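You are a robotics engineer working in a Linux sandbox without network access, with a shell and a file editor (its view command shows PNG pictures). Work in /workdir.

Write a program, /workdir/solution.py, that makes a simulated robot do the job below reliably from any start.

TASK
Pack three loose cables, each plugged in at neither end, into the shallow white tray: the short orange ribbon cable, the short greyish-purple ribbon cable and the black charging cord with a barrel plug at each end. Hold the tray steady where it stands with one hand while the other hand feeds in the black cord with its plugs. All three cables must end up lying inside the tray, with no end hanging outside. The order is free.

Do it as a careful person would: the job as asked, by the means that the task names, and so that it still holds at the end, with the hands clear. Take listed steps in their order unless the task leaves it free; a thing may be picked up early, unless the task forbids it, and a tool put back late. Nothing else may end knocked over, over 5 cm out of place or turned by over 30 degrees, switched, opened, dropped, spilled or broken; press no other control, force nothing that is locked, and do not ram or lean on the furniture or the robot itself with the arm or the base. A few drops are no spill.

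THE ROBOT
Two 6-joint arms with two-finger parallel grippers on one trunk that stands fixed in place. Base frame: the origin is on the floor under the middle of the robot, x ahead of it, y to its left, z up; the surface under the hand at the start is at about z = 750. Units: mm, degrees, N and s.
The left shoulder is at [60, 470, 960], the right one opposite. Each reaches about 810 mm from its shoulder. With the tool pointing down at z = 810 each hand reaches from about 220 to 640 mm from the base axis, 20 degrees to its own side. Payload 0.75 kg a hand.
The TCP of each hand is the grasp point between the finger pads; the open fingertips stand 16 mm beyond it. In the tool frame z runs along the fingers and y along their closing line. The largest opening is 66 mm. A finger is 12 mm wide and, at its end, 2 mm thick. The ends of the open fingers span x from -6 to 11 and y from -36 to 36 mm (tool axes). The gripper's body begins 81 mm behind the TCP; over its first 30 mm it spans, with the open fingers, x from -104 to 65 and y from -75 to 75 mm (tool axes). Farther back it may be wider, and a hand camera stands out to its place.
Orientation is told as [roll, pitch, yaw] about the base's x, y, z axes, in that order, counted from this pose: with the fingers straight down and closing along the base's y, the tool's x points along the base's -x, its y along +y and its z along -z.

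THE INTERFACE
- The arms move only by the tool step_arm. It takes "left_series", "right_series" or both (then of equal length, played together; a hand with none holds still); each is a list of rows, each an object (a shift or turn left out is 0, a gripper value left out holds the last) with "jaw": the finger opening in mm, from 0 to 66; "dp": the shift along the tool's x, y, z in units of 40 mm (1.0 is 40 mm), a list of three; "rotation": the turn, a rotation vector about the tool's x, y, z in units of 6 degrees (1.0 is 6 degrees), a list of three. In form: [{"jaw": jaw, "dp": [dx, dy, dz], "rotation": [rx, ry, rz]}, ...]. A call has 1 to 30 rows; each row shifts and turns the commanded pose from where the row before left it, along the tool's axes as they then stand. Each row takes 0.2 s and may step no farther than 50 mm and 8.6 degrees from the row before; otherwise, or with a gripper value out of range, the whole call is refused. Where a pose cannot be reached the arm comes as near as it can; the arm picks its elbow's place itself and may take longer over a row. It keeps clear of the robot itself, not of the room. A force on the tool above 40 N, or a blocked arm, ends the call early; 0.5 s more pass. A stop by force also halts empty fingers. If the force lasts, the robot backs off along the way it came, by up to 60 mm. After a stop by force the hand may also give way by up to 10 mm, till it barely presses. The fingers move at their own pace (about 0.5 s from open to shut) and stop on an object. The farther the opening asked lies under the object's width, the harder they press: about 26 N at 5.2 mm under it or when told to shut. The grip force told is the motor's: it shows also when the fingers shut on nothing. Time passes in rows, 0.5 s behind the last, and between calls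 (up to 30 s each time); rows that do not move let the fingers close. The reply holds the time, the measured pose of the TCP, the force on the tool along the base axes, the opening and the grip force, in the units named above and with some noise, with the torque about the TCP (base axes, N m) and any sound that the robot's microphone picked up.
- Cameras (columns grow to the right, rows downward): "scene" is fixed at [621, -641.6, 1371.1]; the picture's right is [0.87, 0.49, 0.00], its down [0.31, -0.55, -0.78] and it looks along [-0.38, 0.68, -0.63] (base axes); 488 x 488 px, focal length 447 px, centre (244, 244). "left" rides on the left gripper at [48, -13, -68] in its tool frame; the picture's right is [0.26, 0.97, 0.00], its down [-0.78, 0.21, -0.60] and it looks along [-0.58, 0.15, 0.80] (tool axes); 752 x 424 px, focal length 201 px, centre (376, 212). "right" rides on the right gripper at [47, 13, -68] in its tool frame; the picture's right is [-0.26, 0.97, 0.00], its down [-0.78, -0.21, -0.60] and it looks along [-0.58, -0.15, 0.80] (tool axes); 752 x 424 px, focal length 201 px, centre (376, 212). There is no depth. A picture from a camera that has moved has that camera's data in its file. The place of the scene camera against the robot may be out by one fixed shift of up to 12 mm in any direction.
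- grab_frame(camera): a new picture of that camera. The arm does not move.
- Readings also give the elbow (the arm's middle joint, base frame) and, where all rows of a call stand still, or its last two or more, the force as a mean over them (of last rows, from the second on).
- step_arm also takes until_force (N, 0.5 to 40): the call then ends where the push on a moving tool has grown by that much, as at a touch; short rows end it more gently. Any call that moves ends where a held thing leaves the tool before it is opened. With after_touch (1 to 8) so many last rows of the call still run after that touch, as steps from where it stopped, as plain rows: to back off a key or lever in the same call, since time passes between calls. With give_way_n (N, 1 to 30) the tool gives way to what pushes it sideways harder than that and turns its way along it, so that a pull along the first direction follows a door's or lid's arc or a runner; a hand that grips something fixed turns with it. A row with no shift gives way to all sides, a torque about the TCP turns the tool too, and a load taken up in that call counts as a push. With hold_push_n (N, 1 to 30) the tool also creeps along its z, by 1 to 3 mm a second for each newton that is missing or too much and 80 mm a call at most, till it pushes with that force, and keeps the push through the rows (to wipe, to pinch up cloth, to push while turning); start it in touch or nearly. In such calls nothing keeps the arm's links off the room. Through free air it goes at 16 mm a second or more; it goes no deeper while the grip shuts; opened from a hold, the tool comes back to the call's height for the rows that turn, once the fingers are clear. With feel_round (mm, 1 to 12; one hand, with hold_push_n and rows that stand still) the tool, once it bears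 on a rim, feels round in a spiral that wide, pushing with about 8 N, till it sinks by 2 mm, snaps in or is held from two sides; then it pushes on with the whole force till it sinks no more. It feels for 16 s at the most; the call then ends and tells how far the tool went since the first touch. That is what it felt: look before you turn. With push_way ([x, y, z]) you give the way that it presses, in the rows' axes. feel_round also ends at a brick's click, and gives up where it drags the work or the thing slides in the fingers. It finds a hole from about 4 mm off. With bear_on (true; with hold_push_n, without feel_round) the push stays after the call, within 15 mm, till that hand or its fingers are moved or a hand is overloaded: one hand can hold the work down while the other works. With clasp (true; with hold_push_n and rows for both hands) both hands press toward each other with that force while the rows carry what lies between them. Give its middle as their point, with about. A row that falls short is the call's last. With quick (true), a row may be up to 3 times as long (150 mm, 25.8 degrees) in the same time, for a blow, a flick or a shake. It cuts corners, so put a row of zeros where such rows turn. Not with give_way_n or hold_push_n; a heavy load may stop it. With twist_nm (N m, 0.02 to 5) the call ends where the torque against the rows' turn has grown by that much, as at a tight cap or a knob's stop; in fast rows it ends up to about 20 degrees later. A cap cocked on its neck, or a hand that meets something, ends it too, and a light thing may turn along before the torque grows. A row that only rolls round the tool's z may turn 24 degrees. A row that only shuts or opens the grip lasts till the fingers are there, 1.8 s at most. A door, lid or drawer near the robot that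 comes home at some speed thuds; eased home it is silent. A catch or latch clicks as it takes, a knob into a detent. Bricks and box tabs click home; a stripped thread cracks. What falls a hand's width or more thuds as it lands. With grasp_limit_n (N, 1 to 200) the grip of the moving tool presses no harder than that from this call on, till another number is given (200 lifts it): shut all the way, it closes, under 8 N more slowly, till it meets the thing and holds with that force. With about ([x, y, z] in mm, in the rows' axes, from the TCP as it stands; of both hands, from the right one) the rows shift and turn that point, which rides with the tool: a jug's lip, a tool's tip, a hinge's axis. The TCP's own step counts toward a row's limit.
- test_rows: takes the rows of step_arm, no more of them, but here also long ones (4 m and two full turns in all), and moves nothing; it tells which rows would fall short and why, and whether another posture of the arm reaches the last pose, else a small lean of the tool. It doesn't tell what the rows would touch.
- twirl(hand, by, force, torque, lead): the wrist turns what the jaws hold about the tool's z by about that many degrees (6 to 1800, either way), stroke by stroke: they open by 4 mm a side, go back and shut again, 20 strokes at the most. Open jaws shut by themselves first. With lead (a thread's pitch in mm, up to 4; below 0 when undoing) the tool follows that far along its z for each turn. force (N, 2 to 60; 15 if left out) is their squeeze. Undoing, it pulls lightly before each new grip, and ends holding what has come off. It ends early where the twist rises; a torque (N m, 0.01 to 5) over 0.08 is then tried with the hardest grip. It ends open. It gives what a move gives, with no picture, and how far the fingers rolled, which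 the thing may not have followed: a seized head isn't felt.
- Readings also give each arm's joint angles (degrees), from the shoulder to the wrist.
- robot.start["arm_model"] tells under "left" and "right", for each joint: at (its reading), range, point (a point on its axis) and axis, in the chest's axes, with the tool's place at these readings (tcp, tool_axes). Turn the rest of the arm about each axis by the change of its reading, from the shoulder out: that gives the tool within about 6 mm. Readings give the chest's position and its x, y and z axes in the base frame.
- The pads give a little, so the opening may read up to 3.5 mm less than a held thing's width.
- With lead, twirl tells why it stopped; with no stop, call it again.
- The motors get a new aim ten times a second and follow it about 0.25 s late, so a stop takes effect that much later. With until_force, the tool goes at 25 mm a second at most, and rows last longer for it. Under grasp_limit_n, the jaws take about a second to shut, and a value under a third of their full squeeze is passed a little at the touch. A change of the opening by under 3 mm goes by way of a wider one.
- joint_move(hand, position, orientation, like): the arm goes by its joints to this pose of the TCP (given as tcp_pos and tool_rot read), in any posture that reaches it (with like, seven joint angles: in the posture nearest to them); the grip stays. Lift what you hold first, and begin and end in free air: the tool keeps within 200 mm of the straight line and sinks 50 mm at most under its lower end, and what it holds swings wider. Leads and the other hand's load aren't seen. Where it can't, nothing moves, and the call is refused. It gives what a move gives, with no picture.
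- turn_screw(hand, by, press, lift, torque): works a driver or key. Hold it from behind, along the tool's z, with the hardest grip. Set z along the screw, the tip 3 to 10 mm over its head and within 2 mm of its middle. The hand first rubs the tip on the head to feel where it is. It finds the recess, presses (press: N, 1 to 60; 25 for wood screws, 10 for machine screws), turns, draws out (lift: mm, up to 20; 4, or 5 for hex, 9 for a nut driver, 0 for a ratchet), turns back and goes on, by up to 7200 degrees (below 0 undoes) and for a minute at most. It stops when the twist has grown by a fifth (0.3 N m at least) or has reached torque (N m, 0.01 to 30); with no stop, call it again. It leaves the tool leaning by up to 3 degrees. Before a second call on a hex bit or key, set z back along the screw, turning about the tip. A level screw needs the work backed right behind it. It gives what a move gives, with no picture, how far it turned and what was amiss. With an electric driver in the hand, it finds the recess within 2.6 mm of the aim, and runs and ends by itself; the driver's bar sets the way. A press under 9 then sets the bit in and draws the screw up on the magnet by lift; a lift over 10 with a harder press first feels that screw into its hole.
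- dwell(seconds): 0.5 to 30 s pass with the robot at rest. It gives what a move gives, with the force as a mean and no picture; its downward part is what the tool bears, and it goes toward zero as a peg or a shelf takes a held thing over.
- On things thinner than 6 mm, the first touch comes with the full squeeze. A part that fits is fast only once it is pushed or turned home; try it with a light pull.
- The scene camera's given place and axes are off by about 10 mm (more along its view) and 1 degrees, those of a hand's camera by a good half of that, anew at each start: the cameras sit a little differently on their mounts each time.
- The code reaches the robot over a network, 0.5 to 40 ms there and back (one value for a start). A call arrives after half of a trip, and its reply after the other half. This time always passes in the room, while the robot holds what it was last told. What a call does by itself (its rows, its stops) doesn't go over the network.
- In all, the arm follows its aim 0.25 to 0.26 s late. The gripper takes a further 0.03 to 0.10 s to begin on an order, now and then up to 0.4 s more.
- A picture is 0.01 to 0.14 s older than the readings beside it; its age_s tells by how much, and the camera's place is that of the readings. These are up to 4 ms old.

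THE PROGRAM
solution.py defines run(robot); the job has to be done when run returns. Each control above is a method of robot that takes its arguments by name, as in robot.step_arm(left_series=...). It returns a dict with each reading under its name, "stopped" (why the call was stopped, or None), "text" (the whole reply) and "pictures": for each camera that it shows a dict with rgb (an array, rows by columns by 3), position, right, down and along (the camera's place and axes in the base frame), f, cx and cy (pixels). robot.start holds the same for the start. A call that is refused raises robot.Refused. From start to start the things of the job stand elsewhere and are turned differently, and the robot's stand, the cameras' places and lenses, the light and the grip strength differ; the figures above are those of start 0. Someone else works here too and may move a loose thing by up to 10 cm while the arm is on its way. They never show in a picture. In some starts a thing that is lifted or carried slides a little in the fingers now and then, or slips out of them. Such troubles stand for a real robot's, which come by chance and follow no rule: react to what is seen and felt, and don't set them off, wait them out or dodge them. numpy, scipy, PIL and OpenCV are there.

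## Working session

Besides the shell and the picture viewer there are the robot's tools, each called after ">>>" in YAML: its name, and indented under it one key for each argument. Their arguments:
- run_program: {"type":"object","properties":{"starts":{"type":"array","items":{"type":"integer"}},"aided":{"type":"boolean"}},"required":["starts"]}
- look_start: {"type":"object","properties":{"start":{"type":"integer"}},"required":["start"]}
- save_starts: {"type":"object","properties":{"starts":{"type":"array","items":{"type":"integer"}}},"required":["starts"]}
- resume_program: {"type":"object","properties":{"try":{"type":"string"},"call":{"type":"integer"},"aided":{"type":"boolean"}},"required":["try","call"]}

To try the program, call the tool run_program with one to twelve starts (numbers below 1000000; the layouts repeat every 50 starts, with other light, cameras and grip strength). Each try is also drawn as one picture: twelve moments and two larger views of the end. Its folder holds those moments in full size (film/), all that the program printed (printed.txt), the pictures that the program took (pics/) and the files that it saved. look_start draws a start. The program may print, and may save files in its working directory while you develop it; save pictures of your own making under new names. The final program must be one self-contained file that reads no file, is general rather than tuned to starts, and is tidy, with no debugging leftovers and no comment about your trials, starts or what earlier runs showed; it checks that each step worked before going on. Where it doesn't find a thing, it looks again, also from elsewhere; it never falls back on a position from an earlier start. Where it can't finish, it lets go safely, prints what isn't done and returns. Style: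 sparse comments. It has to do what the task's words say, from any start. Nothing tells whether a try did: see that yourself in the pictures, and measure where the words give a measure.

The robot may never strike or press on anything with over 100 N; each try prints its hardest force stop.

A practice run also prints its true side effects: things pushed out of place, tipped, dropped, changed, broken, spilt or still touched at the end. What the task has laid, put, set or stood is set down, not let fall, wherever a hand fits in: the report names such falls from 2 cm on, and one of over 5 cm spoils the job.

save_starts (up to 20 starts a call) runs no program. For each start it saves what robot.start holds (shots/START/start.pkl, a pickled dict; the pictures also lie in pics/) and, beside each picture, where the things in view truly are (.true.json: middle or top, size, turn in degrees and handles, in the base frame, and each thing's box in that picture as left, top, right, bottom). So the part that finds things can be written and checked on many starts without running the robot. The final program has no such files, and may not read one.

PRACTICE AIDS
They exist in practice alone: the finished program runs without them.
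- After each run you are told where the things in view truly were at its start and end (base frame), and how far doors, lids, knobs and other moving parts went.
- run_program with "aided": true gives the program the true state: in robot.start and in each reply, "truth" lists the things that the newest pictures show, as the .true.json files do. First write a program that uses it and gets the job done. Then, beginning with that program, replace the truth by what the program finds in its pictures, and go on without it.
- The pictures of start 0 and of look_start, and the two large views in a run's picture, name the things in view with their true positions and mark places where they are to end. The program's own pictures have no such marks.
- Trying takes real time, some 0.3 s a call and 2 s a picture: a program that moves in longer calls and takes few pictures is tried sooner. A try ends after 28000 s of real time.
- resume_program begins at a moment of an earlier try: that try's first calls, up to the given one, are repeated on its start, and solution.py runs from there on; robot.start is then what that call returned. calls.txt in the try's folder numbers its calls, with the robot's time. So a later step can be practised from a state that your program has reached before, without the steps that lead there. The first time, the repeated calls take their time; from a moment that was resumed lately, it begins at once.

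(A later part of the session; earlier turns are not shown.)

```bash
cd /workdir; cat src/10_head.py src/20_arm.py src/25_shape.py src/30_view.py
```

```text
"""Packs two ribbon cables and a charging cord into a tray.

All lengths are mm in the base frame. A pose is (point, axes) of a hand's fingertips.
"""
import cv2
import numpy as np
from scipy import ndimage
from scipy.optimize import least_squares
from scipy.spatial import cKDTree
from scipy.spatial.transform import Rotation

TABLE = 750.0
TIP = 16.0
HANDS = ('left', 'right')
JOINTS = [0, 1, 3, 4, 5, 6]
DOWN = np.diag([-1.0, 1.0, -1.0])
UP = np.array([0.0, 0.0, 1.0])


class Trouble(Exception):
    """A step could not be done."""


def turn(v):
    return Rotation.from_rotvec(v).as_matrix()


def turn_of(R):
    return Rotation.from_matrix(R).as_rotvec()


def rpy(roll, pitch, yaw):
    return Rotation.from_euler('xyz', [roll, pitch, yaw], degrees=True).as_matrix() @ DOWN


def norm(v):
    return np.linalg.norm(v, axis=-1)


def unit(v):
    v = np.asarray(v, float)
    return v / (norm(v)[..., None] + 1e-9)


def wrap(degrees):
    return (degrees + 180.0) % 360.0 - 180.0


def heading(v):
    return np.degrees(np.arctan2(v[..., 1], v[..., 0]))


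def way(degrees):
    a = np.radians(degrees)
    return np.stack([np.cos(a), np.sin(a), 0 * a], -1)


def at_height(p, z):
    return np.array([p[0], p[1], z], float)


def run_length(points):
    return np.r_[0.0, np.cumsum(norm(np.diff(points, axis=0)))]


def resample(points, step):
    s = run_length(points)
    t = np.linspace(0, s[-1], max(2, int(round(s[-1] / step)) + 1))
    return np.stack([np.interp(t, s, c) for c in np.asarray(points).T], -1)


class Arm:
    """Kinematics of one arm, with its calibrated joint offsets and friction."""

    def __init__(self, start, hand):
        model = start['arm_model'][hand]
        chest = np.array(start['chest position'])
        self.hand = hand
        self.side = 1.0 if hand == 'left' else -1.0
        self.zero = np.radians(np.array(model['at'])[JOINTS])
        self.limits = np.radians(np.array(model['range'])[JOINTS])
        self.points = np.array(model['point'])[JOINTS] + chest
        self.axes = unit(np.array(model['axis'])[JOINTS])
        self.axes0 = Rotation.from_matrix(np.array(model['tool_axes']).T).as_matrix()
        self.tip0 = np.array(model['tcp']) + chest + TIP * self.axes0[:, 2]
        self.shoulder = self.points[1]
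        self.upper = norm(self.points[2] - self.points[1])
        self.fore = norm(self.points[4] - self.points[2])
        self.tool = norm(self.tip0 - self.points[4])
        self.cross = np.array([np.cross(a, np.eye(3)).T for a in self.axes])
        self.cross2 = self.cross @ self.cross
        self.offset = np.zeros(6)
        self.mount = np.zeros(6)
        self.lag = np.radians([[-0.2, -0.9, -0.4, -0.2, -0.35, -0.25], [0.2, 0.55, 0.6, 0.2, 0.25, 0.25]])
        self.run = np.zeros(6)
        self.read(start)
        self.resync()
        self.camera = self.camera_place(start['pictures'][hand])

    def forward(self, q):
        """Fingertip point, tool axes, Jacobian and joint places."""
        a = (q - self.zero)[:, None, None]
        turns = np.eye(3) + np.sin(a) * self.cross + (1 - np.cos(a)) * self.cross2
        R, t, axes, points = np.eye(3), np.zeros(3), [], []
        for Q, axis, c in zip(turns, self.axes, self.points):
            axes.append(R @ axis)
            points.append(R @ c + t)
            t, R = t + R @ (c - Q @ c), R @ Q
        p, axes, points = R @ self.tip0 + t, np.array(axes), np.array(points)
        return p, R @ self.axes0, np.vstack([np.cross(axes, p - points).T, axes.T]), points

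    def inverse(self, p, R, q):
        for _ in range(40):
            now, axes, J, _ = self.forward(q)
            error = np.r_[(p - now) / 300, turn_of(R @ axes.T)]
            if norm(error) < 1e-5:
                return q
            J = np.vstack([J[:3] / 300, J[3:]])
            step = np.linalg.solve(J.T @ J + 1e-5 * np.eye(6), J.T @ error)
            q = q + step * min(1.0, 0.4 / np.abs(step).max())
        return None

    def solve(self, p, R):
        """Elbow-up, wrist-down joint angles for many poses at once; NaN where out of reach."""
        p, R = np.broadcast_arrays(np.asarray(p, float)[..., None], R)
        d = p[..., 0] - self.tool * R[..., 2] - self.shoulder
        azimuth = np.arctan2(d[..., 1], d[..., 0])
        reach, bend = norm(d), np.arctan2(60, 300)
        with np.errstate(invalid='ignore'):
            inner = np.arccos((self.upper ** 2 + reach ** 2 - self.fore ** 2) / (2 * self.upper * reach))
            elbow = np.arccos((reach ** 2 - self.upper ** 2 - self.fore ** 2) / (2 * self.upper * self.fore))
        lean = np.arctan2(norm(d[..., :2]), d[..., 2]) - inner
        out = way(np.degrees(azimuth))
        across = np.cross(UP, out)
        fore = np.sin(lean + elbow)[..., None] * out + np.cos(lean + elbow)[..., None] * UP
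        under = np.cross(across, fore)
        z = R[..., 2]
        roll = np.arctan2(-(z * across).sum(-1), (z * under).sum(-1))
        hinge = np.cos(roll)[..., None] * across + np.sin(roll)[..., None] * under
        spin = np.arctan2((hinge * R[..., 0]).sum(-1), (hinge * R[..., 1]).sum(-1))
        pitch = np.arccos(np.clip((z * fore).sum(-1), -1, 1))
        s = -self.side
        return np.stack([s * azimuth, lean - bend, elbow + bend, -s * roll, pitch, s * spin], -1)

    def strain(self, q):
        """0 for an easy posture, rising toward the joints' limits; inf beyond them."""
        q = np.degrees(q)
        margins = np.stack([0.65 * (q[..., 2] - 36), 165 - q[..., 2], 1.3 * (69 - q[..., 1]), 122 - q[..., 4],
                            q[..., 4] - 8, 2 * (130 - np.abs(q[..., 3])), 2 * (171 - np.abs(q[..., 5]))], -1)
        margins = np.nan_to_num(margins, nan=-1.0)
        cost = np.maximum(0, 1 - margins / 22) ** 2 + 3 * np.maximum(0, 1 - margins / 9) ** 2
        return np.where(margins.min(-1) < 0, np.inf, cost.sum(-1))

    def read(self, reply):
        h = self.hand
        R = rpy(*reply[h + '_tool_rot'])
        rough = np.radians(np.array(reply[h + '_joint angles'])[JOINTS])
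        self.told = (np.array(reply[h + '_tcp_pos'], float), R)
        fine = self.inverse(self.told[0] + TIP * R[:, 2], R, rough)
        self.q = rough if fine is None or np.abs(fine - rough).max() > 0.02 else fine
        self.force = np.array(reply[h + '_force'])
        self.width = reply[h + '_gripper_width']
        self.grip = reply[h + '_grip_force']

    def camera_place(self, picture):
        axes = Rotation.from_matrix(np.array([picture[k] for k in ('right', 'down', 'along')]).T).as_matrix()
        p, R = self.forward(self.q)[:2]
        return R.T @ (np.array(picture['position']) - p), R.T @ axes

    def resync(self):
        self.command = self.told
        self.aim = self.q.copy()
        self.push, self.bias = np.zeros((2, 6))

    def pose(self):
        return self.forward(self.q + self.offset)[:2]

    def goal(self):
        return self.forward(self.aim + self.offset)[:2]

    def lags(self, q):
        """How far each joint trails when it runs down and up; the shoulder trails more the farther out it works."""
        out = self.upper * np.sin(q[1] + 0.2) + self.fore * np.sin(q[1] + q[2])
        return self.lag - np.outer([0.028, 0.01], np.eye(6)[1]) * np.clip((out - 200) / 370, 0, 1.1) ** 2

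    def learn_lag(self):
        error = self.aim + self.push + self.bias - self.q - self.lags(self.aim)
        for j in np.flatnonzero(np.abs(self.run) > 0.015):
            up = int(self.run[j] > 0)
            self.lag[up, j] = np.clip(self.lag[up, j] + 0.35 * error[up, j], *((-0.03, 0.0), (0.0, 0.02))[up])

    def rows_to(self, aim, push):
        """The rows that take the commanded pose to these joint readings, led by push."""
        self.aim, self.push = aim, push
        p, R = self.forward(aim + push + self.bias)[:2]
        p = p - TIP * R[:, 2]
        (p0, R0), self.command = self.command, (p, R)
        spin = turn_of(R0.T @ R)
        n = int(max(norm(p - p0) / 46, np.degrees(norm(spin)) / 8.2)) + 1
        return [{'dp': ((R0 @ turn(spin * i / n)).T @ (p - p0) / (40 * n)).tolist(),
                 'rotation': (np.degrees(spin) / (6 * n)).tolist()} for i in range(n)]


def box(x, y, z):
    return np.array([[a, b, c] for a in x for b in y for c in z], float)


def hand_solids(jaw):
    """Convex parts of a gripper as corner points, from the fingertips in tool axes."""
    solids = [box((-32, 32), (-77, 77), (-115, -87)), box((-33, 33), (-33, 33), (-235, -110)),
              box((-113, -30), (-30, 30), (-157, -100)), box((25, 66), (-24, 24), (-106, -78))]
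    for s in (-1, 1):
        y = s * jaw / 2
        solids.append(np.vstack([box((-3, 8), (y, y + s * 3), (0,)), box((-17, 19), (y, y + s * 17), (-38,)),
                                 box((-25, 26), (y, y + s * 24), (-57, -90))]))
    return solids


def finger_edges(jaw):
    """Points on the outer edges of both fingers."""
    return np.vstack([box((-3 - 0.37 * d, 8 + 0.29 * d), np.array([-1, 1]) * (jaw / 2 + 3 + 0.37 * d), (-d,))
                      for d in range(0, 41, 5)])


def hand_balls(jaw):
    """Balls (x, y, z, radius) that cover a gripper, in the same axes."""
    balls = [(0, y, -101, 27) for y in (-58, -30, 0, 30, 58)]
    balls += [(0, 0, z, 38) for z in (-135, -175, -215)]
    balls += [(x, y, z, 27) for x, z in ((-88, -124), (-55, -134)) for y in (-8, 8)]
    balls += [(50, y, -92, 16) for y in (-10, 10)]
    for s in (-1, 1):
        y = s * jaw / 2
        balls += [(2, y + s * 2, -7, 7), (2, y + s * 5, -20, 13), (1, y + s * 9, -37, 20)]
        balls += [(x, y + s * 12, -64, 20) for x in (-10, 12)]
    return np.array(balls, float)


def balls_at(p, R, jaw):
    balls = hand_balls(jaw)
    return np.asarray(p)[..., None, :] + balls[:, :3] @ np.swapaxes(R, -1, -2), balls[:, 3]


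def forearm_balls(arm, q):
    points = arm.forward(q)[3]
    t = np.linspace(0, 1, 8)[:, None]
    return points[2] * (1 - t) + points[4] * t, np.full(8, 36.0)


def slab_gap(centres, radii):
    """Distance to the plate that the arms stand on."""
    d = np.stack([centres[..., 0] - 177, centres[..., 2] - 835], -1)
    return (norm(np.maximum(d, 0)) - radii).min(-1)


def gap_between(a, b):
    squares = (a[0] ** 2).sum(-1)[..., None] + (b[0] ** 2).sum(-1) - 2 * a[0] @ b[0].T
    return (np.sqrt(squares.clip(0)) - a[1][:, None] - b[1]).min((-1, -2))


class Grid:
    """A top-down raster; columns run along x and rows along y."""

    def __init__(self, low, high, step):
        self.low, self.step = np.array(low[:2], float), step
        self.size = tuple(int(n) for n in np.ceil((np.array(high[:2]) - self.low) / step))

    def world(self, cells):
        return self.low + np.asarray(cells) * self.step

    def cells(self, points):
        return (np.asarray(points)[..., :2] - self.low) / self.step

    def points(self, z):
        rows, columns = np.mgrid[:self.size[1], :self.size[0]]
        return np.dstack([self.world(np.dstack([columns, rows])), np.full(rows.shape, z)])

    def where(self, mask):
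        return self.world(np.argwhere(mask)[:, ::-1])


class View:
    """A hand camera's picture, with its calibrated place and the pixels that the arms leave free."""

    def __init__(self, picture, arm, other):
        self.rgb = np.asarray(picture['rgb'], np.float32)
        f = picture['f']
        self.K = np.array([[f, 0, picture['cx'] - 0.5], [0, f, picture['cy'] - 0.5], [0, 0, 1]])
        self.arm, self.other = arm, other
        self.q, self.jaw, self.other_q, self.other_jaw = arm.q, arm.width, other.q, other.width
        self.on_tool = arm.camera_place(picture)
        self.place(arm.offset, arm.mount)
        self.mask_arms()

    def place(self, offset, mount):
        p, R = self.arm.forward(self.q + offset)[:2]
        self.tool = (p, R)
        self.eye = p + R @ (self.on_tool[0] + mount[:3])
        self.axes = R @ turn(mount[3:]) @ self.on_tool[1]

    def mask_arms(self):
        p, R = self.tool
        solids = [p + s @ R.T for s in hand_solids(self.jaw)[-2:]]
        p, R, _, joints = self.other.forward(self.other_q + self.other.offset)
        solids += [p + s @ R.T for s in hand_solids(self.other_jaw)]
        cube = box(*[(-34, 34)] * 3)
        solids += [np.vstack([joints[i] + cube, joints[j] + cube]) for i, j in ((1, 2), (2, 4))]
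        solids.append(box((-100, 178), (-700, 700), (768, 835)))
        hidden = np.zeros(self.rgb.shape[:2], np.uint8)
        for solid in solids:
            c = (solid - self.eye) @ self.axes
            front, back = c[c[:, 2] > 4], c[c[:, 2] <= 4]
            if len(front) == 0:
                continue
            cuts = [a + (b - a) * (a[2] - 4) / (a[2] - b[2]) for a in front for b in back]
            c = np.vstack([front] + cuts) @ self.K.T
            cv2.fillConvexPoly(hidden, cv2.convexHull((c[:, :2] / c[:, 2:]).astype(np.int32)), 1)
        self.free = cv2.dilate(hidden, disc(4)) == 0

    def project(self, points):
        c = (points - self.eye) @ self.axes @ self.K.T
        return np.where(c[..., 2:] > 10, c[..., :2] / np.maximum(c[..., 2:], 10), -99.0)

    def hit(self, pixels, z):
        rays = np.c_[pixels, np.ones(len(pixels))] @ np.linalg.inv(self.K).T @ self.axes.T
        return self.eye + rays * (z - self.eye[2]) / rays[:, 2:]

    def sample(self, image, points):
        """The image's values at these points, NaN where they aren't seen."""
        uv = self.project(points)
        return ndimage.map_coordinates(image, [uv[..., 1], uv[..., 0]], order=1, cval=np.nan)

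    def flatten(self, image, grid, z, outside=np.nan):
        plane = np.c_[np.eye(3)[:, :2] * grid.step, at_height(grid.low, z) - self.eye]
        H = self.K @ self.axes.T @ plane
        flat = cv2.warpPerspective(image, H, grid.size, flags=cv2.INTER_LINEAR | cv2.WARP_INVERSE_MAP,
                                   borderValue=(outside,) * 3)
        depth = H[2, 0] * np.arange(grid.size[0]) + H[2, 1] * np.arange(grid.size[1])[:, None] + H[2, 2]
        flat[depth < 10] = outside
        return flat

    def masked(self, image):
        return np.where(self.free, image, np.nan).astype(np.float32)


def disc(radius):
    return cv2.getStructuringElement(cv2.MORPH_ELLIPSE, (2 * radius + 1, 2 * radius + 1))


def blur(image, mask, sigma):
    mask = mask.astype(np.float32)
    return (cv2.GaussianBlur(np.nan_to_num(image) * mask, (0, 0), sigma)
            / (cv2.GaussianBlur(mask, (0, 0), sigma) + 1e-4))


def grain_features(view):
    """Upright SIFT features of the table top: places, pixels and descriptors."""
    grid = Grid((170, view.eye[1] - 380), (680, view.eye[1] + 380), 1.0)
    top = view.rgb.max(2)
    coloured = ((top - view.rgb.min(2) > 0.2 * top) & (top > 45)).astype(np.uint8)
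    grey = np.where(cv2.erode(coloured, disc(2)) > 0, np.log(view.rgb.mean(2) + 5), np.nan)
    grey = view.flatten(view.masked(grey), grid, TABLE)
    seen = np.isfinite(grey) & (norm(grid.points(TABLE) - view.eye) < 460)
    detail = blur(grey, seen, 1.2) - blur(grey, seen, 8)
    detail = detail / np.sqrt(blur(detail ** 2, seen, 14) + 0.004 ** 2) * seen
    image = np.clip(128 + 40 * detail, 0, 255).astype(np.uint8)
    sift = cv2.SIFT_create(nfeatures=2500, contrastThreshold=0.02)
    keys = {k.pt: k for k in sift.detect(image, cv2.erode(seen.astype(np.uint8), disc(5)))}
    if len(keys) < 20:
        return None
    for key in keys.values():
        key.angle = 0
    keys, descriptors = sift.compute(image, list(keys.values()))
    places = grid.world([k.pt for k in keys])
    pixels = view.project(np.c_[places, np.full(len(places), TABLE)])
    return places.astype(np.float32), pixels, unit(descriptors).astype(np.float32)


def match_features(a, b):
    if a is None or b is None:
        return None
    likeness = a[2] @ b[2].T
    for k in (0, 1):
        likeness[np.abs(a[0][:, None, k] - b[0][None, :, k]) > 80] = 0
    rows = np.arange(len(likeness))
    best = likeness.argmax(1)
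    first = likeness[rows, best].copy()
    likeness[rows, best] = 0
    rows = rows[1 - first < 0.55 * (1 - likeness.max(1))]
    if len(rows) < 14:
        return None
    agree = cv2.findHomography(a[0][rows], b[0][best[rows]], cv2.RANSAC, 2.0)[1]
    rows = rows[agree[:, 0] > 0]
    if len(rows) < 14:
        return None
    rows = rows[np.linspace(0, len(rows) - 1, min(len(rows), 60)).astype(int)]
    return a[1][rows], b[1][best[rows]]


def calibrate(views, arms):
    """Fits joint offsets and camera mounts so that all views agree on the table; returns the misfit."""
    for view in views:
        if not hasattr(view, 'features'):
            view.features = grain_features(view)
    pairs = [(a, b, match_features(a.features, b.features)) for i, a in enumerate(views) for b in views[:i]]
    pairs = [p for p in pairs if p[2] is not None]
    if any(sum(arm in (a.arm, b.arm) for a, b, _ in pairs) < 12 for arm in arms):
        return np.inf
    spread = np.tile(np.r_[np.radians([0.8, 0.4, 0.4, 3, 1.5, 2.5]), 5, 5, 5, np.radians([0.5] * 3)], 2)

    def misfit(x):
        x = (x * spread).reshape(2, 2, 6)
        for view in views:
            view.place(*x[arms.index(view.arm)])
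        errors = []
        for a, b, (u, v) in pairs:
            p, q = a.hit(u, TABLE), b.hit(v, TABLE)
            errors.append((p - q)[:, :2] * (500 / (norm(p - a.eye) + norm(q - b.eye)))[:, None])
        return np.vstack(errors).ravel()

    x = np.zeros(24)
    for _ in range(8):
        r = misfit(x)
        J = np.array([(misfit(x + 1e-3 * e) - r) / 1e-3 for e in np.eye(24)]).T
        w = 0.1 / (1 + (r / max(0.7, 2 * np.median(np.abs(r)))) ** 2)
        x = x - np.linalg.solve(J.T @ (J * w[:, None]) + np.eye(24), J.T @ (r * w) + x)
    error = np.median(norm(misfit(x).reshape(-1, 2)))
    for arm, (offset, mount) in zip(arms, (x * spread).reshape(2, 2, 6)):
        arm.offset, arm.mount = offset, mount
    for view in views:
        view.mask_arms()
    return error
```

```bash
cd /workdir; cat src/40_rig.py src/45_look.py
```

```text
def leaning(lean, yaw):
    """Tool axes for a yaw, with the hand's body leaning toward lean (degrees along x and y)."""
    lean, yaw = np.asarray(lean, float), np.asarray(yaw, float)
    tilt = np.radians(np.stack([-lean[..., 1], lean[..., 0], 0 * lean[..., 0]], -1))
    spin = np.radians(yaw)[..., None] * UP
    return (turn(tilt.reshape(-1, 3)).reshape(tilt.shape + (3,))
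            @ turn(spin.reshape(-1, 3)).reshape(spin.shape + (3,)) @ DOWN)


LEANS = np.array([(x, y) for x in range(-49, 50, 7) for y in range(-49, 50, 7) if np.hypot(x, y) < 52], float)


class Rig:
    """Both arms: planning clear postures, moving and looking."""

    def __init__(self, robot):
        self.robot = robot
        self.arms = [Arm(robot.start, hand) for hand in HANDS]
        self.left, self.right = self.arms
        self.stopped = None
        self.random = np.random.default_rng(0)

    def other(self, arm):
        return self.right if arm is self.left else self.left

    def snap(self, arm):
        picture = self.robot.grab_frame(camera=arm.hand)['pictures'][arm.hand]
        return View(picture, arm, self.other(arm))

    def send(self, rows, **options):
        """Plays rows {arm: [...]}; False if the robot cut them short."""
        count = max(len(r) for r in rows.values())
        rows = {arm: r + [{'dp': [0, 0, 0]}] * (count - len(r)) for arm, r in rows.items()}
        for i in range(0, count, 30):
            reply = self.robot.step_arm(**{arm.hand + '_series': r[i:i + 30] for arm, r in rows.items()}, **options)
            for arm in self.arms:
                arm.read(reply)
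            self.stopped = reply['stopped']
            if self.stopped:
                print('stopped:', self.stopped)
                self.regain(list(rows))
                return False
        return True

    def regain(self, arms):
        """After a stop the commanded pose is the measured one, or is set to it."""
        for arm in arms:
            arm.resync()

    def rows_along(self, arm, path, speed):
        """Eased rows through joint postures, leading each joint by its friction."""
        path = np.vstack([arm.aim + arm.offset, path])
        cost = [0.0]
        for a, b in zip(path[:-1], path[1:]):
            poses = [arm.forward(a + t * (b - a))[:2] for t in np.linspace(0, 1, 4)]
            cost.append(1e-6 + sum(max(norm(p - o) / speed, np.degrees(norm(turn_of(O.T @ R))) / min(6.0, speed / 2.5))
                                   for (o, O), (p, R) in zip(poses[:-1], poses[1:])))
        cost = np.cumsum(cost)
        n = int(np.ceil(cost[-1])) + 2
        weights = np.minimum(np.arange(1, n + 1), np.arange(n, 0, -1)).clip(max=3)
        while cost[-1] * weights.max() / weights.sum() > 1.02:
            n += 1
            weights = np.minimum(np.arange(1, n + 1), np.arange(n, 0, -1)).clip(max=3)
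        times = cost[-1] * np.cumsum(weights) / weights.sum()
        rows, arm.run = [], np.zeros(6)
        for q in np.stack([np.interp(times, cost, c) for c in path.T], -1) - arm.offset:
            step = q - arm.aim
            arm.run = np.where(step * arm.run >= 0, arm.run + step, step)
            low, high = arm.lags(q)
            push = np.where(np.abs(arm.run) > 0.01, np.where(step > 0, high, low),
                            np.clip(arm.push + 4 * step, low, high))
            rows += arm.rows_to(q, push)
        return rows

    def play(self, paths, speed=28.0, jaw=None, wait=0, free=True):
        rows = {arm: self.rows_along(arm, path, speed) + [{'dp': [0, 0, 0]}] * wait for arm, path in paths.items()}
        if jaw is not None:
            for r in rows.values():
                r[0]['jaw'] = float(jaw)
        if not self.send(rows):
            return False
        for arm in paths:
            if free:
                arm.learn_lag()
        return True

    def settle(self, arm, within=2.2):
        """Nudges the joints that keep the fingertips from where they were sent."""
        for _ in range(3):
            if norm(arm.pose()[0] - arm.goal()[0]) < within:
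                break
            error = arm.aim - arm.q
            off = norm(arm.forward(arm.q)[2][:3].T) * np.abs(error) > 1.2
            low, high = arm.lags(arm.aim)
            arm.bias = np.clip(arm.bias + 0.8 * error * off, -0.05, 0.05)
            push = np.where(off, 0.6 * np.where(error > 0, high, low) + 0.4 * arm.push, arm.push)
            if not self.send({arm: arm.rows_to(arm.aim, push) + [{'dp': [0, 0, 0]}]}):
                return False
        return norm(arm.pose()[0] - arm.goal()[0]) < 7

    def jaws(self, arm, width, wait=2, **options):
        return self.send({arm: [{'jaw': float(width)}] + [{'dp': [0, 0, 0]}] * wait}, **options)

    def joints(self, arm, p, R):
        q = arm.solve(p, R)
        q = None if np.isnan(q).any() else arm.inverse(p, R, q)
        if q is None:
            raise Trouble('a pose is out of reach')
        return q

    def line(self, arm, p, R=None):
        """Postures along the straight line from the present aim."""
        p0, R0 = arm.goal()
        spin = np.zeros(3) if R is None else turn_of(R0.T @ R)
        q, path = arm.aim + arm.offset, []
        for t in np.linspace(0, 1, int(norm(p - p0) / 12) + 2)[1:]:
            q = arm.inverse(p0 + t * (p - p0), R0 @ turn(t * spin), q)
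            if q is None:
                raise Trouble('a line leaves the reach')
            path.append(q)
        return path

    def slide(self, arm, p, R=None, speed=12.0, **options):
        return self.play({arm: self.line(arm, p, R)}, speed, **options)

    def obstacle(self, arm, q=None):
        """The balls of the other arm."""
        other = self.other(arm)
        q = other.q + other.offset if q is None else q
        hand, forearm = balls_at(*other.forward(q)[:2], other.width), forearm_balls(other, q)
        return np.vstack([hand[0], forearm[0]]), np.r_[hand[1], forearm[1]]

    def awkwardness(self, arm, p, R, jaw, obstacle=None):
        """Cost of poses by joint limits and nearness to the plate, the table and the other arm."""
        q = arm.solve(p, R)
        centres, radii = balls_at(p, R, jaw)
        body = radii > 14
        gap = np.minimum(slab_gap(centres, radii) - 6, (centres[..., body, 2] - radii[body]).min(-1) - TABLE + 6)
        others, sizes = self.obstacle(arm) if obstacle is None else obstacle
        near = cKDTree(centres.reshape(-1, 3)[::3]).query(others, distance_upper_bound=170)[0] < 170
        if near.any():
            gap = np.minimum(gap, gap_between((centres, radii), (others[near], sizes[near])) - 8)
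        return q, arm.strain(q) + np.where(gap < 0, np.inf, 2 * np.maximum(0, 1 - gap / 22) ** 2)

    def plan(self, arm, points, yaws, jaw, tray, ends=(1.0, 0.5)):
        """The easiest postures through fingertip points and yaws, leaning as needed: cost and leans."""
        points, yaws = np.asarray(points, float), np.asarray(yaws, float)
        obstacle = self.obstacle(arm)
        change = norm(LEANS[:, None] - LEANS)
        change = np.where(change < 15, (change / 20) ** 2, np.inf)
        total, back, before = None, [], None
        for i, (p, yaw) in enumerate(zip(points, yaws)):
            R = leaning(LEANS, np.full(len(LEANS), yaw))
            q, cost = self.awkwardness(arm, p, R, jaw, obstacle)
            gap = tray.finger_gap(p, R, jaw if i in (0, len(points) - 1) else 5)
            cost = cost + np.where(gap < 0.5, np.inf, 2 * np.maximum(0, 1 - gap / 6) ** 2)
            weight = ends[0] if i == 0 else ends[1] if i == len(points) - 1 else 0.15
            across = np.abs(LEANS @ way(yaw + 90)[:2])
            cost = cost + weight * ((norm(LEANS) / 35) ** 2 + (across / 18) ** 2)
            if i == 0:
                total = cost
            else:
                jump = np.nan_to_num(np.abs(q[:, None] - before).max(-1), nan=9.0) > 1.2
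                steps = total[None] + np.where(jump, np.inf, change)
                back.append(steps.argmin(1))
                total = steps.min(1) + cost
            before = q
            if np.isinf(total.min()):
                return np.inf, None
        picks = [total.argmin()]
        for b in back[::-1]:
            picks.append(b[picks[-1]])
        return total.min(), LEANS[picks[::-1]]

    def is_clear(self, arm, path, floor):
        obstacle, start = self.obstacle(arm), arm.aim + arm.offset
        for a, b in zip([start] + path[:-1], path):
            for t in np.linspace(0, 1, int(np.abs(b - a).max() / 0.06) + 2)[1:]:
                q = a + t * (b - a)
                p, R = arm.forward(q)[:2]
                hand = balls_at(p, R, arm.width)
                if (p[2] < floor or slab_gap(*hand) < 3 or gap_between(hand, obstacle) < 4
                        or gap_between(forearm_balls(arm, q), obstacle) < 4):
                    return False
        return True

    def way_to(self, arm, q):
        """Postures through free air to q, by a detour if the direct way isn't clear; None if there is none."""
        start = arm.aim + arm.offset
        (p0, R0), (p1, R1) = arm.goal(), arm.forward(q)[:2]
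        floor = min(p0[2], p1[2], TABLE + 60) - 4
        aside = np.array([0, arm.side, 0])
        middle = np.array([330, 0, 0])
        for shift in (None, 50 * UP, 40 * UP + 70 * aside, 90 * UP + 140 * aside, 130 * UP + 220 * aside):
            path = [q]
            if shift is not None:
                vias = [arm.inverse(p + shift + (middle - p) * [norm(shift) / 400, 0, 0], R, s)
                        for p, R, s in ((p0, R0, start), (p1, R1, q))]
                path = [v for v in vias if v is not None and np.isfinite(arm.strain(v))] + path
            if self.is_clear(arm, path, floor):
                return path
        return None

    def travel(self, arm, q, jaw=None, speed=32.0, wait=0):
        path = self.way_to(arm, q)
        if path is None:
            raise Trouble('no clear way for the %s hand' % arm.hand)
        arm.bias = np.zeros(6)
        if not self.play({arm: path}, speed, jaw, wait):
            raise Trouble('the %s arm was stopped on its way' % arm.hand)


SURVEY = np.array([(380, 330, 960, 0, 0, 0), (330, 290, 835, 12, -12, -25), (300, 320, 950, 0, 0, -125),
                   (430, 250, 900, -15, 0, 20), (420, 110, 970, -18, 12, 55), (300, 110, 830, 0, 0, 30),
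                   (290, 80, 930, 0, 10, -95), (400, 140, 845, 0, 0, -55)], float)


def survey(rig):
    """Looks at the table from many postures with both hands and calibrates the arms on it."""
    views = []
    for attempt in range(3):
        for i in range(len(SURVEY)):
            goals = {}
            for arm, pose in zip(rig.arms, (SURVEY[i], SURVEY[i - 4])):
                x, y, z, lean_x, lean_y, yaw = pose + attempt * np.array([-12, 10, 12, 0, 0, 12])
                s = arm.side
                goals[arm] = rig.joints(arm, np.array([x, s * y + 30, z]), leaning((lean_x, s * lean_y), s * yaw))
            if not views:
                for arm, q in goals.items():
                    rig.travel(arm, q, jaw=0)
            elif not rig.play({arm: [q] for arm, q in goals.items()}, 36.0, wait=1):
                raise Trouble('an arm was stopped in free air')
            views += [rig.snap(arm) for arm in rig.arms]
        if calibrate(views[-24:], rig.arms) < 1.3:
            for view in views:
                view.place(view.arm.offset, view.arm.mount)
            return views
    raise Trouble('the hand cameras could not be calibrated')


def in_sight(eyes, points, centres, radii):
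    """Whether the lines from eyes to points pass all balls."""
    rays = points - eyes[:, None]
    to = np.broadcast_to(centres - eyes[:, None], (len(eyes),) + centres.shape[-2:])
    along = np.clip(unit(rays) @ np.swapaxes(to, 1, 2), 0, norm(rays)[..., None])
    return ((to ** 2).sum(-1)[:, None] - along ** 2 > radii ** 2).all(-1)


def outlooks(rig, arm, target, points, distances):
    """Postures that aim the camera at the target: joints, cost, eyes and which points each one sees."""
    place, axes = arm.camera
    ray = unit(axes @ [0, -0.6, 1])
    level = Rotation.align_vectors([-UP], [ray])[0].as_matrix()
    slopes = [(0, 0)] + [t * way(a + t)[:2] for t, n in ((13, 6), (25, 12), (37, 12)) for a in np.arange(n) * 360 / n]
    rolls = np.arange(0, 360, 20) + rig.random.uniform(0, 20)
    R = (leaning(np.repeat(slopes, len(rolls), 0), np.tile(rolls, len(slopes))) @ DOWN) @ level
    eyes = np.vstack([target - d * R @ ray for d in distances])
    R = np.vstack([R] * len(distances))
    p = eyes - R @ place
    obstacle = rig.obstacle(arm)
    q, cost = rig.awkwardness(arm, p, R, 0, (obstacle[0], obstacle[1] + 6))
    good = np.isfinite(cost) & (p[:, 2] > TABLE + 55)
    q, cost, eyes, p, R = q[good], cost[good], eyes[good], p[good], R[good]
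    c = (points - eyes[:, None]) @ (R @ axes)
    seen = (np.abs(c[..., 0]) < 1.5 * c[..., 2]) & (np.abs(c[..., 1]) < 1.02 * c[..., 2])
    fingers, radii = balls_at(p, R, 0)
    seen &= in_sight(eyes, points, fingers[:, -10:], 0.85 * radii[-10:]) & in_sight(eyes, points, *obstacle)
    return q, cost, eyes, seen


def watch(rig, arm, target, radius, count=3, distances=(210, 270), points=None):
    """Pictures of a place from eyes that are spread so as to tell heights."""
    target = at_height(target, TABLE + 10)
    if points is None:
        points = target + radius * np.vstack([way(np.arange(0, 360, 30)), 0.5 * way(np.arange(0, 360, 60))])
    q, cost, eyes, seen = outlooks(rig, arm, target, points, distances)
    rays = eyes[:, None] - points
    slope = (rays[..., :2] / rays[..., 2:]) @ way(np.arange(0, 180, 45))[:, :2].T
    weight = (seen * (rays[..., 2] / norm(rays)) ** 4 * (240 / norm(rays)).clip(max=1.1))[..., None]
    terms = np.stack([weight + 0 * slope, weight * slope, weight * slope ** 2])
    known = np.zeros_like(terms[:, 0]) + np.array([0.1, 0, 0.01])[:, None, None]
    views = []
    for _ in range(count + 8):
        if len(views) == count or not np.isfinite(cost).any():
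            break
        a, b, c = known[:, None] + terms
        worth = np.log(a * (a * c - b * b)).mean((1, 2))
        i = np.argmax(worth - 0.4 * cost - 0.2 * np.abs(q - arm.aim).max(1))
        cost[i] = np.inf
        if rig.way_to(arm, q[i]) is not None:
            rig.travel(arm, q[i], jaw=0, speed=36.0, wait=1)
            views.append(rig.snap(arm))
            known += terms[:, i]
    return views
```

```bash
cd /workdir; cat src/50_find.py src/55_trace.py
```

```text
class Tray:
    HALF = np.array([75.0, 55.0])
    WALL = 2.5
    ROUND = 8.0
    RIM = TABLE + 20

    def __init__(self, x, y, yaw):
        self.centre, self.yaw = np.array([x, y, TABLE]), yaw
        self.axes = way(yaw + np.array([0, 90]))

    def local(self, points):
        return (np.asarray(points)[..., :2] - self.centre[:2]) @ self.axes[:, :2].T

    def world(self, local, z=TABLE):
        return self.centre + np.asarray(local) @ self.axes + (z - TABLE) * UP

    def outside(self, points):
        """Signed distance from the outer outline."""
        d = np.abs(self.local(points)) - (self.HALF - self.ROUND)
        return norm(np.maximum(d, 0)) + np.minimum(d.max(-1), 0) - self.ROUND

    def finger_gap(self, p, R, jaw):
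        """How far fingers at these poses keep from the walls, all inside or all outside."""
        points = p + finger_edges(jaw) @ np.swapaxes(R, -1, -2)
        depth, above = self.outside(points), points[..., 2] - self.RIM
        return np.maximum(np.maximum(depth, above).min(-1), np.maximum(-depth - self.WALL, above).min(-1))

    def sides(self, grow, z):
        """Points along the four straight sides, moved out by grow."""
        t = np.linspace(-0.85, 0.85, 24)[:, None]
        return np.vstack([self.world(s * (self.HALF + grow) * n + t * self.HALF * n[::-1], z)
                          for n in np.eye(2) for s in (-1, 1)])


def sharpness(view, points):
    """How well a view resolves the table at these points."""
    rays = view.eye - points
    return np.minimum(1.0, (280 * rays[..., 2] / (rays ** 2).sum(-1)).clip(0) ** 3)


def fuse(views, images, grid, z, tray=None):
    """Weighted sum of the views' images on a level, and the sum of the weights."""
    points = grid.points(z)
    coarse = cv2.resize(points, None, fx=0.2, fy=0.2, interpolation=cv2.INTER_AREA)
    walls = tray is not None and z < Tray.RIM
    depth = tray.outside(points) if walls else None
    total, weight = np.zeros((2,) + points.shape[:2], np.float32)
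    for view, image in zip(views, images):
        flat = view.flatten(image, grid, z)
        seen = np.isfinite(flat)
        if walls:
            at_rim = tray.outside(points + (view.eye - points) * (Tray.RIM - z) / (view.eye[2] - z))
            seen &= np.where(depth < -1, at_rim < -Tray.WALL - 0.5, at_rim > 0.5)
        w = cv2.resize(sharpness(view, coarse).astype(np.float32), grid.size) * seen
        total += w * np.nan_to_num(flat)
        weight += w
    return total, weight


def greyness(view):
    top = view.rgb.max(2)
    colour = (top - view.rgb.min(2)) / (top + 1)
    return np.clip((0.33 - colour) / 0.14, 0, 1) * np.clip((top - 35) / 30, 0, 1)


def find_tray(views, low=(170, -350), high=(640, 520)):
    """A grey rectangle of the tray's size amid colour, then its rim's exact place."""
    grid = Grid(low, high, 3.0)
    total, weight = fuse(views, [v.masked(greyness(v)) for v in views], grid, TABLE + 10)
    grey = (total - 0.5 * weight) / (weight + 0.03)
    patch = Grid((-120, -120), (123, 123), 3.0).points(0)
    best = (0.6, None)
    for yaw in range(0, 180, 4):
        depth = Tray(0, 0, yaw).outside(patch)
        edge, ring = (depth < -3) & (depth > -30), (depth > 5) & (depth < 22)
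        kernel = (0.7 * edge / edge.sum() + 0.3 * (depth < 0) / (depth < 0).sum() - ring / ring.sum())
        fit = cv2.filter2D(grey, -1, kernel.astype(np.float32), borderType=cv2.BORDER_CONSTANT)
        _, top, _, cell = cv2.minMaxLoc(fit)
        if top > best[0]:
            best = (top, Tray(*grid.world(cell), yaw))
    return None if best[1] is None else fit_rim(views, best[1])


def fit_rim(views, tray):
    """Moves the tray's outline onto the bright line of its rim; None if that doesn't show."""
    views = sorted(views, key=lambda v: -sharpness(v, tray.centre))[:8]
    images = [v.masked(cv2.GaussianBlur(np.log(v.rgb.min(2) + 12), (0, 0), 0.6)) for v in views]
    for reach in (7, 4, 3):
        shifts = np.arange(-reach - 3, reach + 3.01, 0.25)
        points = np.array([tray.sides(s - Tray.WALL / 2, Tray.RIM) for s in shifts])
        weights = np.array([sharpness(v, points[0]) for v in views])[:, None]
        profiles = np.array([v.sample(image, points) for v, image in zip(views, images)])
        ridge = 2 * profiles[:, 12:-12] - profiles[:, :-24] - profiles[:, 24:]
        weights = weights * np.isfinite(ridge).all(1, keepdims=True)
        ridge = (np.nan_to_num(ridge).clip(-1, 1) * weights).sum(0) / (weights.sum(0) + 0.1)
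        ridge = ridge.reshape(len(ridge), 16, 6).mean(2)
        moves, strength = shifts[12:-12][ridge.argmax(0)], ridge.max(0).clip(0, 0.4)
        middles = [tray.sides(g - Tray.WALL / 2, Tray.RIM).reshape(16, 6, 3).mean(1) for g in (0, 1)]
        rim = middles[0] + moves[:, None] * (middles[1] - middles[0])
        start = np.r_[tray.centre[:2], tray.yaw]
        fit = least_squares(lambda x: np.r_[(Tray(*x).outside(rim) + Tray.WALL / 2) * strength / 0.4,
                                            0.02 * (x - start)], start, loss='cauchy', f_scale=0.7)
        tray = Tray(*fit.x)
    on_rim = (np.abs(tray.outside(rim) + Tray.WALL / 2) < 1.5) & (strength > 0.12)
    return tray if on_rim.sum() >= 8 else None


def darkness(view):
    """Thin black things."""
    top = cv2.GaussianBlur(view.rgb.max(2), (0, 0), 0.8)
    around = cv2.morphologyEx(top, cv2.MORPH_CLOSE, disc(8))
    return np.clip((1 - (top + 4) / (around + 4) - 0.25) / 0.55, 0, 1)


def orangeness(view):
    """Thin things that are redder than the wood."""
    r, g, b = np.moveaxis(cv2.GaussianBlur(np.log(view.rgb + 12), (0, 0), 1.0), -1, 0)
    red, wood = r - g, (r - b > 0.4) & view.free
    usual = np.median(red[wood]) if wood.any() else 0.3
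    around = np.maximum(cv2.morphologyEx(red, cv2.MORPH_OPEN, disc(9)), usual - 0.03)
    lit = np.clip((r - np.log(55)) / 0.4, 0, 1)
    return np.clip((red - around - 0.05) / 0.2, 0, 1) * lit


def purpleness(view):
    """Thin bluish-grey things, darker than their ground but not black."""
    r, g, b = np.moveaxis(cv2.GaussianBlur(np.log(view.rgb + 12), (0, 0), 1.0), -1, 0)
    blue = b - r - cv2.morphologyEx(b - r, cv2.MORPH_OPEN, disc(7))
    dim = cv2.morphologyEx(r, cv2.MORPH_CLOSE, disc(7)) - r
    return (np.clip((blue - 0.08) / 0.45, 0, 1) * np.clip((0.35 - (g - r)) / 0.15, 0, 1)
            * np.clip(dim / 0.25, 0, 1) * np.clip((1.3 - dim) / 0.4, 0, 1))


class Field:
    """How well all views agree on a kind of thing, at each place above the table."""

    def __init__(self, views, kind, low, high, step=1.5, top=45.0, tray=None):
        self.grid, self.rise = Grid(low, high, step), 2 * step
        images = [v.masked(np.sqrt(kind(v))) for v in views]
        self.levels = np.arange(TABLE + 1.5, TABLE + top, self.rise)
        total, self.weight = np.moveaxis([fuse(views, images, self.grid, z, tray) for z in self.levels], 1, 0)
        self.value = ((total + 0.02) / (self.weight + 0.05)) ** 2

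    def at(self, points, volume=None):
        cells = self.grid.cells(points)
        levels = (points[..., 2] - self.levels[0]) / self.rise
        return ndimage.map_coordinates(self.value if volume is None else volume,
                                       [levels, cells[..., 1], cells[..., 0]], order=1)


STRIDE = 4.0


def extend(field, path, longest, bend, level):
    """The best smooth continuation of a path along the field's ridge, by beam search."""
    swerves = np.array([(a, b) for a in np.linspace(-bend, bend, 7) for b in (-bend / 2, 0, bend / 2)])
    prices = 0.25 * ((swerves / bend) ** 2).sum(1)
    paths, scores = path[None], np.zeros(1)
    best = (0.0, path)
    while paths.shape[1] * STRIDE < longest and scores[0] > best[0] - 2.5:
        last = unit(paths[:, -1] - paths[:, -2])
        pitch = np.radians(np.clip(0.9 * np.degrees(np.arcsin(last[:, 2:])) + swerves[:, 1], -65, 65))[..., None]
        steps = way(heading(last)[:, None] + swerves[:, 0]) * np.cos(pitch) + UP * np.sin(pitch)
        ends = paths[:, -1:] + STRIDE * steps
        ends[..., 2] = ends[..., 2].clip(TABLE + 2, field.levels[-1])
        found = field.at(ends) - level
        totals = scores[:, None] + found - prices - 0.1 * steps[..., 2] ** 2
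        rows, columns = np.unravel_index(np.argsort(-totals, None)[:700], totals.shape)
        ends, totals, found = ends[rows, columns], totals[rows, columns], found[rows, columns]
        if paths.shape[1] > 4:
            nearest = norm((paths[rows, :-3] - ends[:, None]) * [1, 1, 0.4]).min(1)
            totals = totals - (np.maximum(found, 0) + 0.1) * np.clip((5.0 - nearest) / 1.5, 0, 1)
        order = np.argsort(-totals)
        keys = np.c_[np.round(ends / [1.5, 1.5, 2.5]), np.round(heading(ends - paths[rows, -1]) / 20)][order]
        keep = order[np.sort(np.unique(keys, axis=0, return_index=True)[1])][:120]
        paths, scores = np.concatenate([paths[rows[keep]], ends[keep, None]], 1), totals[keep]
        if scores[0] > best[0]:
            best = (scores[0], paths[0])
    return best


def traces(field, longest, bend, level=0.3, count=4, where=None):
    """Cables in the field as (score, points), the best first."""
    flat, levels = field.value.max(0), field.value.argmax(0)
    seeds = cv2.GaussianBlur(flat * field.weight.min(0).clip(0, 1), (0, 0), 1.0) * (flat > level + 0.1)
    places = field.grid.points(0)
    if where is not None:
        seeds = seeds * where(places)
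    found = []
    for _ in range(count):
        row, column = np.unravel_index(seeds.argmax(), seeds.shape)
        if seeds[row, column] <= 0:
            break
        seed = at_height(places[row, column], field.levels[levels[row, column]])
        rays = way(np.arange(0, 180, 10))
        along = rays[field.at(seed + np.arange(-10, 11, 2)[:, None, None] * rays).sum(0).argmax()]
        path = extend(field, np.array([seed - STRIDE * along, seed]), longest, bend, level)[1]
        path = extend(field, path[::-1], longest, bend, level)[1]
        found.append(((field.at(path) - level).sum(), path))
        near = cKDTree(path[:, :2]).query(places[..., :2], distance_upper_bound=12)[0]
        seeds = seeds * np.isinf(near)
    return sorted(found, key=lambda f: -f[0])
```

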